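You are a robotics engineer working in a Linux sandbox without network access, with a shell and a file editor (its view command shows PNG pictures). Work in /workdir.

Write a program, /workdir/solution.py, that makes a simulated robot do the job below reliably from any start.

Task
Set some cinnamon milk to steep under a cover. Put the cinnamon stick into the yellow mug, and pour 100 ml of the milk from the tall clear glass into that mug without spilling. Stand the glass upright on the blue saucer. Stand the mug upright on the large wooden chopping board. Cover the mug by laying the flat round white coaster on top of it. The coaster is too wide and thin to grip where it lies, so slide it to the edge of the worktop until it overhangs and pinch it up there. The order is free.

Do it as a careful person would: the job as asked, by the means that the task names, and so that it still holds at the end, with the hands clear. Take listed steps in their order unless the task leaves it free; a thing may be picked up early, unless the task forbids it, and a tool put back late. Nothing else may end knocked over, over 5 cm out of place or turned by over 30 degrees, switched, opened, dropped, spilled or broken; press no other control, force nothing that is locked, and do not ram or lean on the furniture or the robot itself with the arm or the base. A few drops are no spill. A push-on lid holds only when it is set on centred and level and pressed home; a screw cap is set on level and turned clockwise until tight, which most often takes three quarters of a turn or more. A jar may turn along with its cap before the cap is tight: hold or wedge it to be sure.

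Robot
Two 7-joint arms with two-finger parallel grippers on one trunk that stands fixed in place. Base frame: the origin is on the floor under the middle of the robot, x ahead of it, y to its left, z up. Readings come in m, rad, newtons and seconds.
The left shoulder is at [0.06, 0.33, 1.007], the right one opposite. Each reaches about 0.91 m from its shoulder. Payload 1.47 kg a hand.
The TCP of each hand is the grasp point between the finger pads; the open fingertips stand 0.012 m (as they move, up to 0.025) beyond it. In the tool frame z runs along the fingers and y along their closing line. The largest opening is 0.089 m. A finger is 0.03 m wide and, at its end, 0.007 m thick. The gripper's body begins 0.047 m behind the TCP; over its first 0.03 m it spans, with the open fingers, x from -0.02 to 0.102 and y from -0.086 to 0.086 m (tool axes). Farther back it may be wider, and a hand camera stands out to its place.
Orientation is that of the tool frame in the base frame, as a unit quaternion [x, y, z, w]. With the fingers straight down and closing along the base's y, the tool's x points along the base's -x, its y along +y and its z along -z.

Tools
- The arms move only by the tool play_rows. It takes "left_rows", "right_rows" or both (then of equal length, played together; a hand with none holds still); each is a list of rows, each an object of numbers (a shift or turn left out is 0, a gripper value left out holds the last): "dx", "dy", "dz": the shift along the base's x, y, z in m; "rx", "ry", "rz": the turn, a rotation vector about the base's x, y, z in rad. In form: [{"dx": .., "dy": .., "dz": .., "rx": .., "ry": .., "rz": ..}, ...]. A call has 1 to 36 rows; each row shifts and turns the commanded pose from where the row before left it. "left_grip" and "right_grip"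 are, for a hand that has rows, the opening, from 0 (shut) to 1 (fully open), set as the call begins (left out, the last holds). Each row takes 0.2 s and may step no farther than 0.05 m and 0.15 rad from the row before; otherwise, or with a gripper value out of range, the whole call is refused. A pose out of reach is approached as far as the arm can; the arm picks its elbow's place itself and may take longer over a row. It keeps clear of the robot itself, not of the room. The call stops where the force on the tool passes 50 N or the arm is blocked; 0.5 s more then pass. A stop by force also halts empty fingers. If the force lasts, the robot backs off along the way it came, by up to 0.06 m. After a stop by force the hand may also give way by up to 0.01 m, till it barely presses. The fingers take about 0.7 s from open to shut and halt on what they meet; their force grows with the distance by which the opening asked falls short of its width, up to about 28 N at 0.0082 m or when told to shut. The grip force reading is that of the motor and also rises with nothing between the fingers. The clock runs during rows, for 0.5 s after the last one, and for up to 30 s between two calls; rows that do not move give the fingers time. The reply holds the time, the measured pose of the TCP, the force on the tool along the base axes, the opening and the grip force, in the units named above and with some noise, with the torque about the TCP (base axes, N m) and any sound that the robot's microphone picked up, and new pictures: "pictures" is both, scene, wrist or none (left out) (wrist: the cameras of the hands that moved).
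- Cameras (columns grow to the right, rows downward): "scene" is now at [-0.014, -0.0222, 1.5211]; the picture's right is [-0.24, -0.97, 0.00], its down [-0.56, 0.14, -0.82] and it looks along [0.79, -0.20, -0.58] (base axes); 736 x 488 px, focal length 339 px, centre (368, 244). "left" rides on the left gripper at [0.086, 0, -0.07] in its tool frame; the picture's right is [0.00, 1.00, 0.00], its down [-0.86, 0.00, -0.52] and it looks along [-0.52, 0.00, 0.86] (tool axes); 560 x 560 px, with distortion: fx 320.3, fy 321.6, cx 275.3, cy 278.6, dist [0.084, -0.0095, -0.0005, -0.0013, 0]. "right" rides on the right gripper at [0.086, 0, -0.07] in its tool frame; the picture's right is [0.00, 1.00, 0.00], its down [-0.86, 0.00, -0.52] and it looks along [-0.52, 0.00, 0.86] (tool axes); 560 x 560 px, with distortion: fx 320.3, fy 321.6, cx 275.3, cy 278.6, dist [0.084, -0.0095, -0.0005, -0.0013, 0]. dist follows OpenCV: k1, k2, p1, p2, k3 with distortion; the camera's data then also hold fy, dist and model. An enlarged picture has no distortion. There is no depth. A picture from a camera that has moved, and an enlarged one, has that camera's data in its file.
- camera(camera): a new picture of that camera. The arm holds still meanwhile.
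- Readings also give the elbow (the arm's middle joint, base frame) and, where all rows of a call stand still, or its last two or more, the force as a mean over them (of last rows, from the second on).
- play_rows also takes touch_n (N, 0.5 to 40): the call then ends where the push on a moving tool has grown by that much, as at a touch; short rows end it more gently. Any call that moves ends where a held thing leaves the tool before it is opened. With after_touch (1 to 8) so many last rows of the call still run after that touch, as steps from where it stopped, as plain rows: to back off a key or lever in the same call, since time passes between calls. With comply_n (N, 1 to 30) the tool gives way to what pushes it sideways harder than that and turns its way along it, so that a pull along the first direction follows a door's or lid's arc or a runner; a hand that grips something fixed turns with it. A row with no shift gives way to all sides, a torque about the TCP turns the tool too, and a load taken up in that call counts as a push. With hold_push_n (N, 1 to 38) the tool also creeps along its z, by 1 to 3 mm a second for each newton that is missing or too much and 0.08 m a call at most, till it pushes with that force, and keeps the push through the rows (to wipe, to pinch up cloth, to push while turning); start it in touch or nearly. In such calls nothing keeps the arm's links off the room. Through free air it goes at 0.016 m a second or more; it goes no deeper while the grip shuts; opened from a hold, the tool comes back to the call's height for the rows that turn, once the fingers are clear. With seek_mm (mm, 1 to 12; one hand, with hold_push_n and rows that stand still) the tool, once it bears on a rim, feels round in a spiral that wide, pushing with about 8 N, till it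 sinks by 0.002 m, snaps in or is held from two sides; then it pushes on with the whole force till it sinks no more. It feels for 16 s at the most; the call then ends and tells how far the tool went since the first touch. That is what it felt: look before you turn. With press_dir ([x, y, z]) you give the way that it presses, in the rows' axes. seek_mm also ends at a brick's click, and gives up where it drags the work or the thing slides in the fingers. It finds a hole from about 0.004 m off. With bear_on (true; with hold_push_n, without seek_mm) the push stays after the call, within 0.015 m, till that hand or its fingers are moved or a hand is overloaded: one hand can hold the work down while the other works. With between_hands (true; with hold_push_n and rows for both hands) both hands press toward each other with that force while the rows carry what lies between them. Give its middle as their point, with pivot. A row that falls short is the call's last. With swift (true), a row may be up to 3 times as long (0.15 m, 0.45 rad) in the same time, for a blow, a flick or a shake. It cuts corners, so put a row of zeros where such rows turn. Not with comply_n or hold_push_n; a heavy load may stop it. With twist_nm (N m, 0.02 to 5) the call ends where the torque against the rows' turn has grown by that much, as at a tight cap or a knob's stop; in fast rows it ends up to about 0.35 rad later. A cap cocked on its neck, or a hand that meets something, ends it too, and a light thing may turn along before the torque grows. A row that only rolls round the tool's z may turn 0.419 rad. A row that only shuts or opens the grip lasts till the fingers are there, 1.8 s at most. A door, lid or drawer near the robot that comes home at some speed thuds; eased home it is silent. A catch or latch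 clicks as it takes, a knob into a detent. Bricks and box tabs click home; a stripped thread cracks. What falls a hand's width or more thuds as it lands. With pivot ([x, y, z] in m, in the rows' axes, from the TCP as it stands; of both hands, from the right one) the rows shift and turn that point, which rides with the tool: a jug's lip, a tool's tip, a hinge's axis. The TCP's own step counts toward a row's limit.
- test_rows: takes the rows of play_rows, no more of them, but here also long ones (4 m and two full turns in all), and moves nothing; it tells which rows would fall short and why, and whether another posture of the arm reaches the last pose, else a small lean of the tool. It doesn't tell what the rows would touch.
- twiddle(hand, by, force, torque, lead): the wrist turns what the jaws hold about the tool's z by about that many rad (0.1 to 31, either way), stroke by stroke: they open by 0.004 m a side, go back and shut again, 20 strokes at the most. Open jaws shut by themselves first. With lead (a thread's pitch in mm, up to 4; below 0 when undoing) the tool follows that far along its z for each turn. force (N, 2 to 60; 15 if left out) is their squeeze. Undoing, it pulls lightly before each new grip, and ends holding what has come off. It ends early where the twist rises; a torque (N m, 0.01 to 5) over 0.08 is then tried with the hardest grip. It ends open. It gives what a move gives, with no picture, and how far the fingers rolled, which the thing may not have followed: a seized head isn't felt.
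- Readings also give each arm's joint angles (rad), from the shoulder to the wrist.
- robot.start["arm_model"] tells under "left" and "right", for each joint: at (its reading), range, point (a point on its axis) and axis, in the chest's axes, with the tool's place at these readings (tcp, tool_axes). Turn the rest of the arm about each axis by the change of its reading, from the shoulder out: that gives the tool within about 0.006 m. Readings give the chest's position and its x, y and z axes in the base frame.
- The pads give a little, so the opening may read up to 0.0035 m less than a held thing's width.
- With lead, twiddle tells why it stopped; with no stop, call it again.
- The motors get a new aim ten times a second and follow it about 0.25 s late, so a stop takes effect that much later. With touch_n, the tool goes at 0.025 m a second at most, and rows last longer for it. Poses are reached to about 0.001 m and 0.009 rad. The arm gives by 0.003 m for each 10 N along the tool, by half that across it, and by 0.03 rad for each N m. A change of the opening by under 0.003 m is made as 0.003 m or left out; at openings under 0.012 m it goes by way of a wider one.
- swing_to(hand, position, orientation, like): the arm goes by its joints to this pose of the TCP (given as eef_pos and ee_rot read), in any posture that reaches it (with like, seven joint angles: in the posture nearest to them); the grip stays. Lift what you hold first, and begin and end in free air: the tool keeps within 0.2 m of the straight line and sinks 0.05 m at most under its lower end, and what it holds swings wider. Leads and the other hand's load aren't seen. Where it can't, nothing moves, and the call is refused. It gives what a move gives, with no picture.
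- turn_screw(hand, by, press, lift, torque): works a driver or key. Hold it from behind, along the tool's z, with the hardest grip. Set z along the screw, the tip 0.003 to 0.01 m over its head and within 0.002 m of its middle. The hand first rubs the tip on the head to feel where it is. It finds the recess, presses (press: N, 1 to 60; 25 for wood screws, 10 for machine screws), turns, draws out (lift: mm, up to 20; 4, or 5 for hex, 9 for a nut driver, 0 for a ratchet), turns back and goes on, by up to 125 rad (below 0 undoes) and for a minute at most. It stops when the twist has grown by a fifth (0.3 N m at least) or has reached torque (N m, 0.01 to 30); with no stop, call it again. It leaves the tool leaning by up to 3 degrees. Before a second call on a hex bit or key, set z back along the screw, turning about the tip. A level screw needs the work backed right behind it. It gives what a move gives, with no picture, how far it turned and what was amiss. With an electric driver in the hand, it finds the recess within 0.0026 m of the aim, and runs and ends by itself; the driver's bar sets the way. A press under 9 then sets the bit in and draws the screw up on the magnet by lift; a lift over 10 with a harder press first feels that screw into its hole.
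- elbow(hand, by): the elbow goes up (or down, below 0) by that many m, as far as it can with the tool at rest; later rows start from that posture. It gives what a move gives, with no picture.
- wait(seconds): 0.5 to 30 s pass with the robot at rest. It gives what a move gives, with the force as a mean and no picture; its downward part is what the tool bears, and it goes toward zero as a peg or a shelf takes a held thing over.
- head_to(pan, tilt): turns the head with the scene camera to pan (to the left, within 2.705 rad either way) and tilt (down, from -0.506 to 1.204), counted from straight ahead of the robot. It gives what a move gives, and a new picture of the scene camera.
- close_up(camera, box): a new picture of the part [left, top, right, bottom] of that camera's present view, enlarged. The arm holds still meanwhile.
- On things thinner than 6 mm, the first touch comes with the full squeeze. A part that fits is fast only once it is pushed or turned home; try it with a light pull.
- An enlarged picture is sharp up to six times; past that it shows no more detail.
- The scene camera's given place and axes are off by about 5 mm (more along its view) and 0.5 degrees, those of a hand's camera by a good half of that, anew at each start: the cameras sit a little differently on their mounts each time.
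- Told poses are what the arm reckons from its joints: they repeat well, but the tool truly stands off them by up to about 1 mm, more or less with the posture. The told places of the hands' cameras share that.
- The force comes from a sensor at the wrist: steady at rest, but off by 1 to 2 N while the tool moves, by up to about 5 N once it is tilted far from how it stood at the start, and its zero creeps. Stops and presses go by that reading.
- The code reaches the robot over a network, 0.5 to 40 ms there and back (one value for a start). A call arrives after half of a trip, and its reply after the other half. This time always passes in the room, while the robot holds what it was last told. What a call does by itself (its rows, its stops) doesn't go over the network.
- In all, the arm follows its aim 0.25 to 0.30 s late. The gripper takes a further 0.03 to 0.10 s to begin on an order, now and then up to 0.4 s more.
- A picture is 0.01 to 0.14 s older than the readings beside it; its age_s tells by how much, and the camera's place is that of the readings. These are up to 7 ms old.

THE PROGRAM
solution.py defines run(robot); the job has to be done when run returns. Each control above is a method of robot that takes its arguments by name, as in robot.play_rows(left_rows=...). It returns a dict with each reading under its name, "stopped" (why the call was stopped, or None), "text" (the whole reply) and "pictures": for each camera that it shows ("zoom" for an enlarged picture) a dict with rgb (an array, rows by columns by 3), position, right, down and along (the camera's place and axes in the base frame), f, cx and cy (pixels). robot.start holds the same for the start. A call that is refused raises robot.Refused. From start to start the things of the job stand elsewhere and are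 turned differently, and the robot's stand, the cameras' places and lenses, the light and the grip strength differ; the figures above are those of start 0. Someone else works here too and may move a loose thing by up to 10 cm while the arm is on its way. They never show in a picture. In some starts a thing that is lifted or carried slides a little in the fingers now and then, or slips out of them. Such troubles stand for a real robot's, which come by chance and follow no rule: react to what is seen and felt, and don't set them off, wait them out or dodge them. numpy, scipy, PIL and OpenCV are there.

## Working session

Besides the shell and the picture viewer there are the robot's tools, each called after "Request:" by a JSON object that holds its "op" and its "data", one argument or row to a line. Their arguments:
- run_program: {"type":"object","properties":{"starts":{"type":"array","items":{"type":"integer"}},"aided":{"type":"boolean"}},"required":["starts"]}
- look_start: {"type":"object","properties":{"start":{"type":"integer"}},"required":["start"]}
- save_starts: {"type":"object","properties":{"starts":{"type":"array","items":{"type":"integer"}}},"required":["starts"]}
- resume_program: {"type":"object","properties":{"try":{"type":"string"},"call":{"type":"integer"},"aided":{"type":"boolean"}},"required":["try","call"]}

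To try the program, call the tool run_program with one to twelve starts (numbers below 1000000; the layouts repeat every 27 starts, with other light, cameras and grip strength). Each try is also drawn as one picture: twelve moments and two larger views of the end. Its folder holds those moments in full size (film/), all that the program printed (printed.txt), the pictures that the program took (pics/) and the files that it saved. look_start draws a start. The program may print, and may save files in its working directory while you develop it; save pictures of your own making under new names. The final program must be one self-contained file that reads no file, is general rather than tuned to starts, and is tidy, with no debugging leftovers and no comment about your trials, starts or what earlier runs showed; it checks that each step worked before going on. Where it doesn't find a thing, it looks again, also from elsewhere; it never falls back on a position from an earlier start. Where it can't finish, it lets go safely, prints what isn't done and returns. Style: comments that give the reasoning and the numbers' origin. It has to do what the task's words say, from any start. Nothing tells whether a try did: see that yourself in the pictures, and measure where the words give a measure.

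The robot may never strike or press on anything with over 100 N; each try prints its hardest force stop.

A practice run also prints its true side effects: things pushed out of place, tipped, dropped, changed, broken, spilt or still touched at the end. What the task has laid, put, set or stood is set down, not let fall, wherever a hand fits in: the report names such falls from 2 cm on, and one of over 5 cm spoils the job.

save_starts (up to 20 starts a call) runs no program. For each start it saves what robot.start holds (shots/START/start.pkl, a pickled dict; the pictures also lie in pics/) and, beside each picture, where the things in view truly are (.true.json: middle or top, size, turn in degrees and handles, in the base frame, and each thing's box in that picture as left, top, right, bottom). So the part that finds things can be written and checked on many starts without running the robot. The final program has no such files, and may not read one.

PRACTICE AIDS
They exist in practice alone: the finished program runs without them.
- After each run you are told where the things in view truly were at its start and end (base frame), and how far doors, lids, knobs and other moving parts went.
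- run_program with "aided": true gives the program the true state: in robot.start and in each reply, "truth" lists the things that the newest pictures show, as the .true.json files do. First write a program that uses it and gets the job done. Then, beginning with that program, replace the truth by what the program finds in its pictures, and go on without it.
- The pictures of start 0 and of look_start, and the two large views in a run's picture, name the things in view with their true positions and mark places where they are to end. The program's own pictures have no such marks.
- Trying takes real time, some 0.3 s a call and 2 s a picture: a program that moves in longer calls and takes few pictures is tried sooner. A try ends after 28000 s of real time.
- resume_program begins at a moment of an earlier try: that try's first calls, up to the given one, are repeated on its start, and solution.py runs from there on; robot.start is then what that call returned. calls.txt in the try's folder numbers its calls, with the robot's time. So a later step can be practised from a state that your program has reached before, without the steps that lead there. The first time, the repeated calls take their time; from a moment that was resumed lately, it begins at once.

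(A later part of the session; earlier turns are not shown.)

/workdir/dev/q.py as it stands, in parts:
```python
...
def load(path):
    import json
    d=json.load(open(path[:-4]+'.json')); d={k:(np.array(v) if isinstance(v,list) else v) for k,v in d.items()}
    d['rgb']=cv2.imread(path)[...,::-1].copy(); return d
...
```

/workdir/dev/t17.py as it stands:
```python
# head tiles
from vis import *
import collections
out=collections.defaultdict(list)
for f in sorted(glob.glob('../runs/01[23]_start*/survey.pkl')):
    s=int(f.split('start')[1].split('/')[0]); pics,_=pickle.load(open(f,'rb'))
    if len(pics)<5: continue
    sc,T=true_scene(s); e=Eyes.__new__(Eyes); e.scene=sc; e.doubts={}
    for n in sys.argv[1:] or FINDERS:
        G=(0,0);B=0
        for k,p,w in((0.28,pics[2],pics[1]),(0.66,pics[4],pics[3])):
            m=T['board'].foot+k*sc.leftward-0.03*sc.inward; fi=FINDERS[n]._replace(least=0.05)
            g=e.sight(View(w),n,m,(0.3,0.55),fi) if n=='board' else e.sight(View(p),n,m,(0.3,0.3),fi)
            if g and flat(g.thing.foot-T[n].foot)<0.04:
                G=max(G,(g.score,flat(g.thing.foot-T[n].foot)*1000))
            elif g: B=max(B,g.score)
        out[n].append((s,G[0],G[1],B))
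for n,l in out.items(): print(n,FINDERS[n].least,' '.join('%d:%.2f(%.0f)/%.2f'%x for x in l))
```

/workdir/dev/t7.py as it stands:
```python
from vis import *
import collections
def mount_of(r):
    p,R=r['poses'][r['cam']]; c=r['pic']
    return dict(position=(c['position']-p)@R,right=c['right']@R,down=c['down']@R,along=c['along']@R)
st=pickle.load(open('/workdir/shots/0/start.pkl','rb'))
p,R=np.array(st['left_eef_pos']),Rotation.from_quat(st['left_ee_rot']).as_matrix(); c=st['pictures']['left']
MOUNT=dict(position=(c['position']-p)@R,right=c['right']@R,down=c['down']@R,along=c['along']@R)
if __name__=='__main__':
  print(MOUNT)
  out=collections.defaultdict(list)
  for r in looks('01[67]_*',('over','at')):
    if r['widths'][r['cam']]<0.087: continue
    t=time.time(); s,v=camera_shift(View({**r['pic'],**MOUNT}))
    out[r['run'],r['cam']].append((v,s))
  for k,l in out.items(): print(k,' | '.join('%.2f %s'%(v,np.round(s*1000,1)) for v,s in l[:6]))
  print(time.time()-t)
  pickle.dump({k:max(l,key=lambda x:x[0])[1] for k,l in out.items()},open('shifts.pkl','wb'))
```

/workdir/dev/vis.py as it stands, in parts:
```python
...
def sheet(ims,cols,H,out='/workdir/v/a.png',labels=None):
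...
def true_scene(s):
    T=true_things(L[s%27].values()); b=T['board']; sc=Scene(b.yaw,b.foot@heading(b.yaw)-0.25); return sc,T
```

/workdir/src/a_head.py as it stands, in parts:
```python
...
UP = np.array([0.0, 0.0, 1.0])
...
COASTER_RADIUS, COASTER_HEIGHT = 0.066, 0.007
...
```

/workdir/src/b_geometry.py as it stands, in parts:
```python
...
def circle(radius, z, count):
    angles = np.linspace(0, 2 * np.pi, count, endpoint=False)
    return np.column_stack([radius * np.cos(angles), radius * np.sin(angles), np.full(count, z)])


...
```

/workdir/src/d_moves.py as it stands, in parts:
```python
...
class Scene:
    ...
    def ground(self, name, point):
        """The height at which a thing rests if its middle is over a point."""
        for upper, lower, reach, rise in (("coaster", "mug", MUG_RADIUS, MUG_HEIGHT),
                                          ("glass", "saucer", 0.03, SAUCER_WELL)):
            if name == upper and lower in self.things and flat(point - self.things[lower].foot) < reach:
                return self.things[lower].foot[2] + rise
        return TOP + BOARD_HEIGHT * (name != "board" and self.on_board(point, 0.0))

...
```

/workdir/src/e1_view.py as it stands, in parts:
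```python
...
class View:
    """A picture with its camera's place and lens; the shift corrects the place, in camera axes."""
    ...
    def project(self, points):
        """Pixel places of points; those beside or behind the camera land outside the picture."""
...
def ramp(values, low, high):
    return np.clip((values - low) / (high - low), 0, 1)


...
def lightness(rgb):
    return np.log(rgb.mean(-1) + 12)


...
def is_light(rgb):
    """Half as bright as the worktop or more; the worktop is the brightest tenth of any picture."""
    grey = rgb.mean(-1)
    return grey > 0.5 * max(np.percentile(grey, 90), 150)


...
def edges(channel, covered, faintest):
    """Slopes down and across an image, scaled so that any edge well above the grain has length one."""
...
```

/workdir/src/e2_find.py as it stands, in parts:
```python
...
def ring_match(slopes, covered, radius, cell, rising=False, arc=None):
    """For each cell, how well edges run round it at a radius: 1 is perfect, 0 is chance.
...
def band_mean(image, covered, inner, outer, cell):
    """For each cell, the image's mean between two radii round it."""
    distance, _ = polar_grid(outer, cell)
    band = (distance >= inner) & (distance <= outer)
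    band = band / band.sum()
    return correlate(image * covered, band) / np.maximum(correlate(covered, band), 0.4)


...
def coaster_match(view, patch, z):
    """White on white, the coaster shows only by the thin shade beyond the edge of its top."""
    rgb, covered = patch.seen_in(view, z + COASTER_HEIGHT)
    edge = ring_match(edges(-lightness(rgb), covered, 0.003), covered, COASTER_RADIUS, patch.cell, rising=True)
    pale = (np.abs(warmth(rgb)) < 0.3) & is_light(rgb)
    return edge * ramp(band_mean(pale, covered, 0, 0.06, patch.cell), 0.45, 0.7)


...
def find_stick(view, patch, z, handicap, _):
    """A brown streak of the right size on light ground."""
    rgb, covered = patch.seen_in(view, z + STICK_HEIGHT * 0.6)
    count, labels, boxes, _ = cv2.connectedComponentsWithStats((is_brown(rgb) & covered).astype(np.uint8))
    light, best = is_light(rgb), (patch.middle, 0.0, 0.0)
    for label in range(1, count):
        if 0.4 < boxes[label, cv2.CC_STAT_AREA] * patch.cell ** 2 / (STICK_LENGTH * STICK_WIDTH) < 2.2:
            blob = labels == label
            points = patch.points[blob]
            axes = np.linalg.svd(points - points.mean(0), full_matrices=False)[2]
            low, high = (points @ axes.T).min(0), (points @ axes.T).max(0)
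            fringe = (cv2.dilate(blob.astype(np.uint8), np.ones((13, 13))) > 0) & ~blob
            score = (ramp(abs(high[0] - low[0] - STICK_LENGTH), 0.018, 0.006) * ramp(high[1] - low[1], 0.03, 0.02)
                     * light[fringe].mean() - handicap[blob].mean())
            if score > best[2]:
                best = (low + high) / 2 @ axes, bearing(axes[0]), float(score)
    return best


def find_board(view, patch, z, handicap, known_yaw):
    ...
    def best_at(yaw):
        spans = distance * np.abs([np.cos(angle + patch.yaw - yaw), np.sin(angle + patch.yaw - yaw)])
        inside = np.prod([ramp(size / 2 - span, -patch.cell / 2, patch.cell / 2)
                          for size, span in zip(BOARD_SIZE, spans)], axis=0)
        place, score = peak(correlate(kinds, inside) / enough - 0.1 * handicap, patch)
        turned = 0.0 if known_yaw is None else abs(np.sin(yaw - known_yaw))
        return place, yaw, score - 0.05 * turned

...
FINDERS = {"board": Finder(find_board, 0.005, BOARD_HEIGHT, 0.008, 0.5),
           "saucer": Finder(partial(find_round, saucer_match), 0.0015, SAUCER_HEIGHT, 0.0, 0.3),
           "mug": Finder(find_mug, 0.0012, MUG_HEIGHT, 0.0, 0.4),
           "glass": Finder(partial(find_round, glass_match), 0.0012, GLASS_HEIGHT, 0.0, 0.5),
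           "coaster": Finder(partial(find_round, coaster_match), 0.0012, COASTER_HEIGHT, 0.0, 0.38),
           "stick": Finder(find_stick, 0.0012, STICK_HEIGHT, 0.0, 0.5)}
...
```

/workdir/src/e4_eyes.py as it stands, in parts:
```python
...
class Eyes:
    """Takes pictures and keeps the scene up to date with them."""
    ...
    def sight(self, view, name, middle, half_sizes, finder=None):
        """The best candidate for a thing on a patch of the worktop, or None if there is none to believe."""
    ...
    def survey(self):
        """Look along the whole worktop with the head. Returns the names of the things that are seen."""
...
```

```bash
cd /workdir; python - <<'E'
p='/workdir/src/e2_find.py'; s=open(p).read()
s=s.replace('''    edge = ring_match(edges(-lightness(rgb), covered, 0.003), covered, COASTER_RADIUS, patch.cell, rising=True)
''','''    slopes = edges(-lightness(rgb), covered, 0.003)
    edge = (0.7 * ring_match(slopes, covered, COASTER_RADIUS, patch.cell)
            + 0.3 * ring_match(slopes, covered, COASTER_RADIUS, patch.cell, rising=True))
''')
open(p,'w').write(s)
E
cd dev; export OMP_NUM_THREADS=1; python t15.py | grep -A3 -E "^ (coaster)" & python t17.py coaster; wait
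cat > t18.py <<'E'
from vis import *
ims=[];lab=[]
for s,n in ((14,'stick'),(19,'stick'),(8,'glass'),(16,'coaster'),(19,'coaster'),(26,'coaster')):
    f=glob.glob(f'../runs/01[23]_start{s}/survey.pkl')[0]; pics,_=pickle.load(open(f,'rb'))
    sc,T=true_scene(s); e=Eyes.__new__(Eyes); e.scene=sc; e.doubts={}
    for k,p,w in((0.28,pics[2],pics[1]),(0.66,pics[4],pics[3])):
        m=T['board'].foot+k*sc.leftward-0.03*sc.inward; fi=FINDERS[n]._replace(least=0.05); v=View(p)
        g=e.sight(v,n,m,(0.3,0.3),fi); im=p['rgb'].copy()
        if g: cv2.circle(im,tuple(v.project(g.thing.foot[None]+UP*fi.height)[0].astype(int)),20,(255,0,0),2)
        ims.append(im); lab.append('%d %s %.2f'%(s,n,g.score if g else 0))
sheet(ims,4,300,labels=lab)
E
python t18.py
```

```text
coaster 0.38 10:0.52(5)/0.40 11:0.67(7)/0.24 12:0.59(4)/0.32 13:0.66(11)/0.26 2:0.58(7)/0.41 3:0.60(10)/0.31 4:0.57(3)/0.28 5:0.68(4)/0.33 6:0.59(2)/0.31 7:0.59(2)/0.31 8:0.68(13)/0.25 9:0.53(8)/0.26 14:0.69(11)/0.28 15:0.54(7)/0.26 16:0.52(12)/0.37 17:0.56(8)/0.36 18:0.46(5)/0.37 19:0.49(11)/0.29 20:0.62(5)/0.23 21:0.51(10)/0.39 22:0.61(8)/0.37 23:0.50(2)/0.22 26:0.48(7)/0.30 9:0.60(8)/0.24
 coaster 63 found 46 err/doubt pct [0.67 1.43 1.82] score pct [0.39 0.43 0.56]
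  bad: 017_1:29- s0.52 d3 e4 y78| 017_3:40- s0.43 d4 e6 y-89| 017_3:41- s0.43 d3 e6 y-89| 017_5:40A s0.75 d5 e8 y-10| 017_6:43A s0.51 d3 e5 y56| 017_6:44A s0.60 d3 e4 y60|
  missed targets: 016_7:32A s0.34 d6 e5 y36| 017_3:48A s0.38 d5 e4 y89|
  wrong max 0.23304764747619627
```

View /workdir/v/a.png

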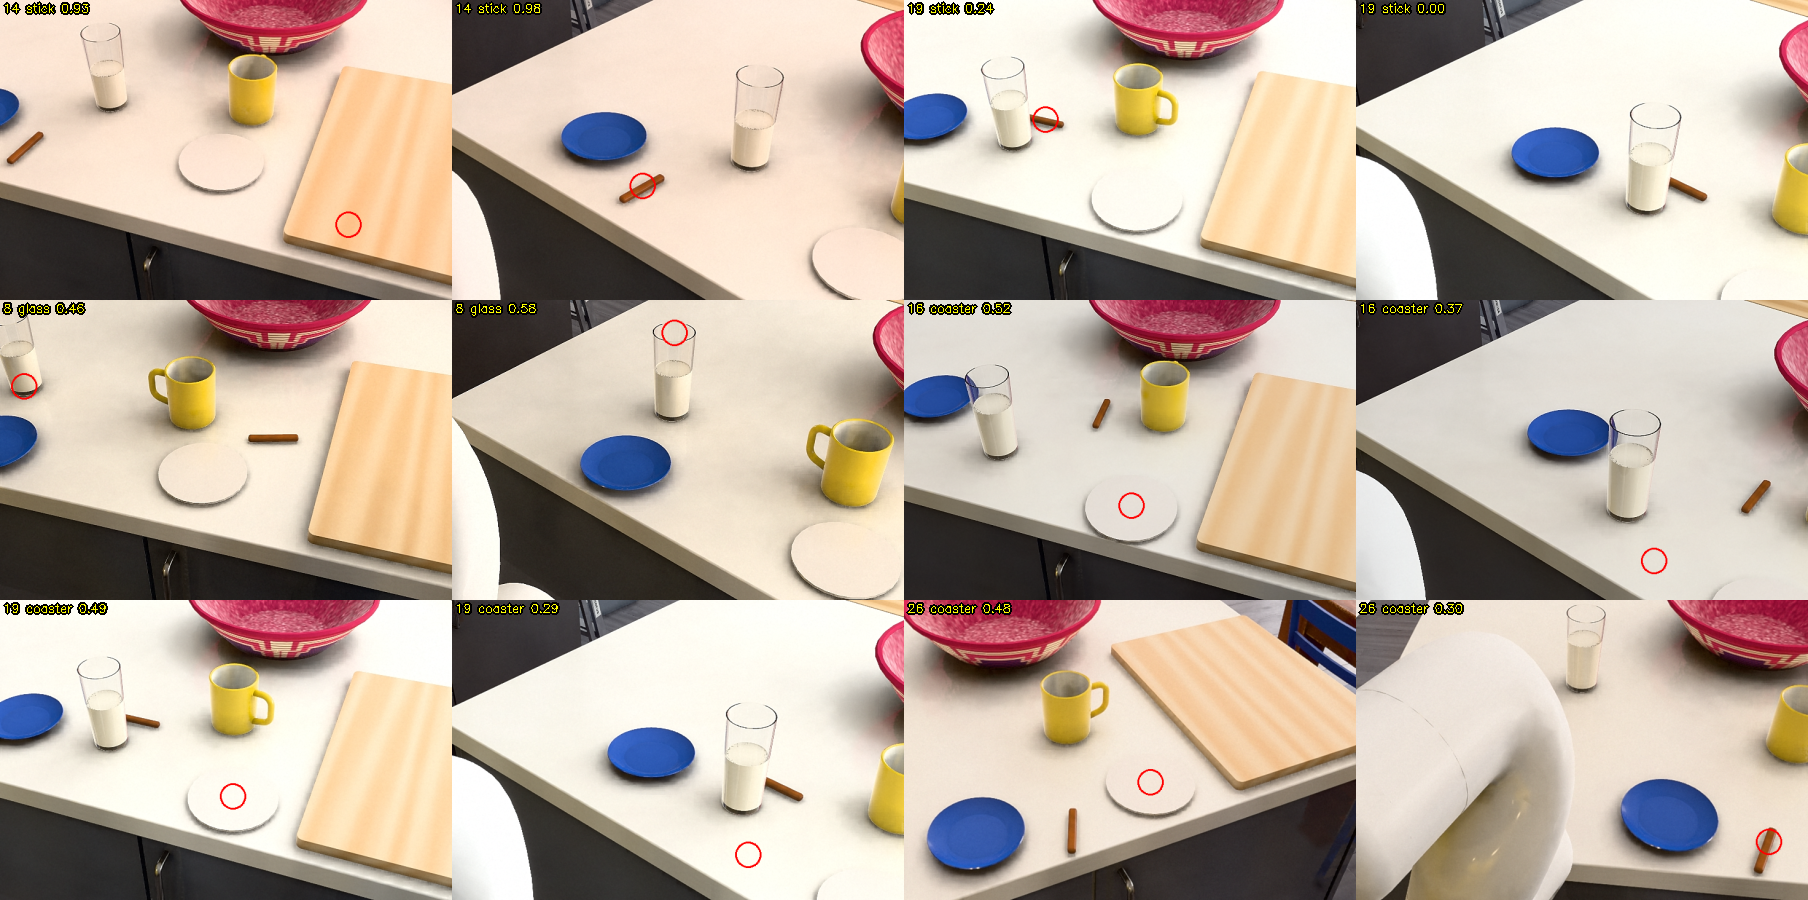

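```bash
cd /workdir; python - <<'E'
p='/workdir/src/e2_find.py'; s=open(p).read()
s=s.replace('''    edge = (0.7 * ring_match(slopes, covered, COASTER_RADIUS, patch.cell)
            + 0.3 * ring_match(slopes, covered, COASTER_RADIUS, patch.cell, rising=True))
''','''    edge, within = (0.7 * ring_match(slopes, covered, radius, patch.cell)
                    + 0.3 * ring_match(slopes, covered, radius, patch.cell, rising=True)
                    for radius in (COASTER_RADIUS, COASTER_RADIUS - 0.008))
''').replace('''    return edge * ramp(band_mean(pale''','''    return (edge - np.maximum(within, 0)) * ramp(band_mean(pale''')
s=s.replace('''    light, best = is_light(rgb), (patch.middle, 0.0, 0.0)
''','''    light, level, best = is_light(rgb), lightness(rgb), (patch.middle, 0.0, 0.0)
''').replace('''                     * light[fringe].mean() - handicap[blob].mean())''','''                     * ramp(level[fringe].mean() - level[blob].mean(), 0.2, 0.4)
                     * light[fringe].mean() - handicap[blob].mean())''').replace('"""A brown streak of the right size on light ground."""','"""A brown streak of the right size on light ground, darker than the board\'s grain."""')
open(p,'w').write(s)
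E
cd dev; export OMP_NUM_THREADS=1; python t15.py | grep -A3 -E "^ (coaster|stick)" & python t17.py coaster stick; wait
```

```text
coaster 0.38 10:0.52(5)/0.27 11:0.66(6)/0.18 12:0.59(4)/0.24 13:0.66(11)/0.21 2:0.57(7)/0.26 3:0.59(10)/0.21 4:0.56(3)/0.21 5:0.67(4)/0.22 6:0.59(2)/0.27 7:0.59(2)/0.23 8:0.68(13)/0.21 9:0.53(8)/0.19 14:0.69(11)/0.22 15:0.53(7)/0.23 16:0.52(12)/0.31 17:0.55(8)/0.32 18:0.46(5)/0.30 19:0.49(11)/0.23 20:0.62(5)/0.21 21:0.51(10)/0.22 22:0.61(8)/0.24 23:0.50(2)/0.20 26:0.48(7)/0.29 9:0.60(8)/0.21
stick 0.5 10:0.92(6)/0.00 11:0.86(7)/0.00 12:0.83(8)/0.00 13:0.90(12)/0.00 2:0.88(12)/0.00 3:0.89(9)/0.00 4:0.87(3)/0.00 5:0.86(6)/0.00 6:0.95(4)/0.00 7:0.93(1)/0.00 8:0.86(14)/0.00 9:0.99(9)/0.00 14:0.98(11)/0.00 15:0.81(10)/0.00 16:0.98(14)/0.00 17:0.86(7)/0.00 18:0.92(8)/0.00 19:0.24(22)/0.00 20:0.98(5)/0.00 21:0.98(9)/0.00 22:0.93(8)/0.00 23:0.93(5)/0.00 26:0.99(7)/0.00 9:0.97(9)/0.00
 coaster 63 found 46 err/doubt pct [0.61 1.43 1.81] score pct [0.39 0.41 0.54]
  bad: 017_1:29- s0.50 d3 e4 y78| 017_3:40- s0.43 d4 e6 y-89| 017_3:41- s0.41 d3 e6 y-89| 017_5:40A s0.75 d5 e8 y-10| 017_6:43A s0.51 d3 e4 y56| 017_6:44A s0.60 d3 e4 y60|
  missed targets: 016_7:32A s0.33 d6 e5 y36| 017_3:48A s0.37 d5 e4 y89|
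  wrong max 0.266488504369434
--
 stick 34 found 31 err/doubt pct [0.6  1.35 2.17] score pct [0.52 0.8  0.94]
  bad: 017_1:29A s0.87 d2 e3 y1| 017_3:10- s0.91 d4 e6 y-2| 017_3:40O s0.98 d3 e5 y0| 017_3:41A s0.97 d2 e5 y0|
  missed targets: 
  wrong max 0
```

```bash
cd /workdir; sed -i 's/enough - 0.1 \* handicap, patch)/enough - handicap, patch)/; s/score - 0.05 \* turned/score - 0.3 * turned/; s/COASTER_HEIGHT, 0.0, 0.38)/COASTER_HEIGHT, 0.0, 0.33)/' src/e2_find.py; cd dev;  export OMP_NUM_THREADS=1; python t15.py | grep -A3 -E "^ (board)" & python t17.py board; wait
```

```text
board 0.5 10:0.65(10)/0.33 11:0.81(7)/0.00 12:0.78(11)/0.23 13:0.83(7)/0.00 2:0.86(11)/0.07 3:0.77(20)/0.07 4:0.79(10)/0.07 5:0.77(5)/0.22 6:0.60(5)/0.25 7:0.84(7)/0.13 8:0.81(18)/0.00 9:0.56(7)/0.09 14:0.83(15)/0.07 15:0.76(11)/0.05 16:0.78(15)/0.00 17:0.80(11)/0.29 18:0.64(0)/0.33 19:0.73(11)/0.00 20:0.83(10)/0.00 21:0.80(16)/0.34 22:0.80(16)/0.08 23:0.79(16)/0.26 26:0.72(10)/0.21 9:0.76(11)/0.11
 board 39 found 34 err/doubt pct [0.73 1.34 2.3 ] score pct [0.6  0.71 0.86]
  bad: 016_7:5- s0.60 d16 e36 y0| 017_1:31- s0.77 d12 e16 y1| 017_23:43- s0.88 d12 e15 y0| 017_5:27- s0.70 d33 e49 y-1| 017_5:31- s0.92 d13 e26 y0|
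  missed targets: 
  wrong max 0.9160210843639943
```

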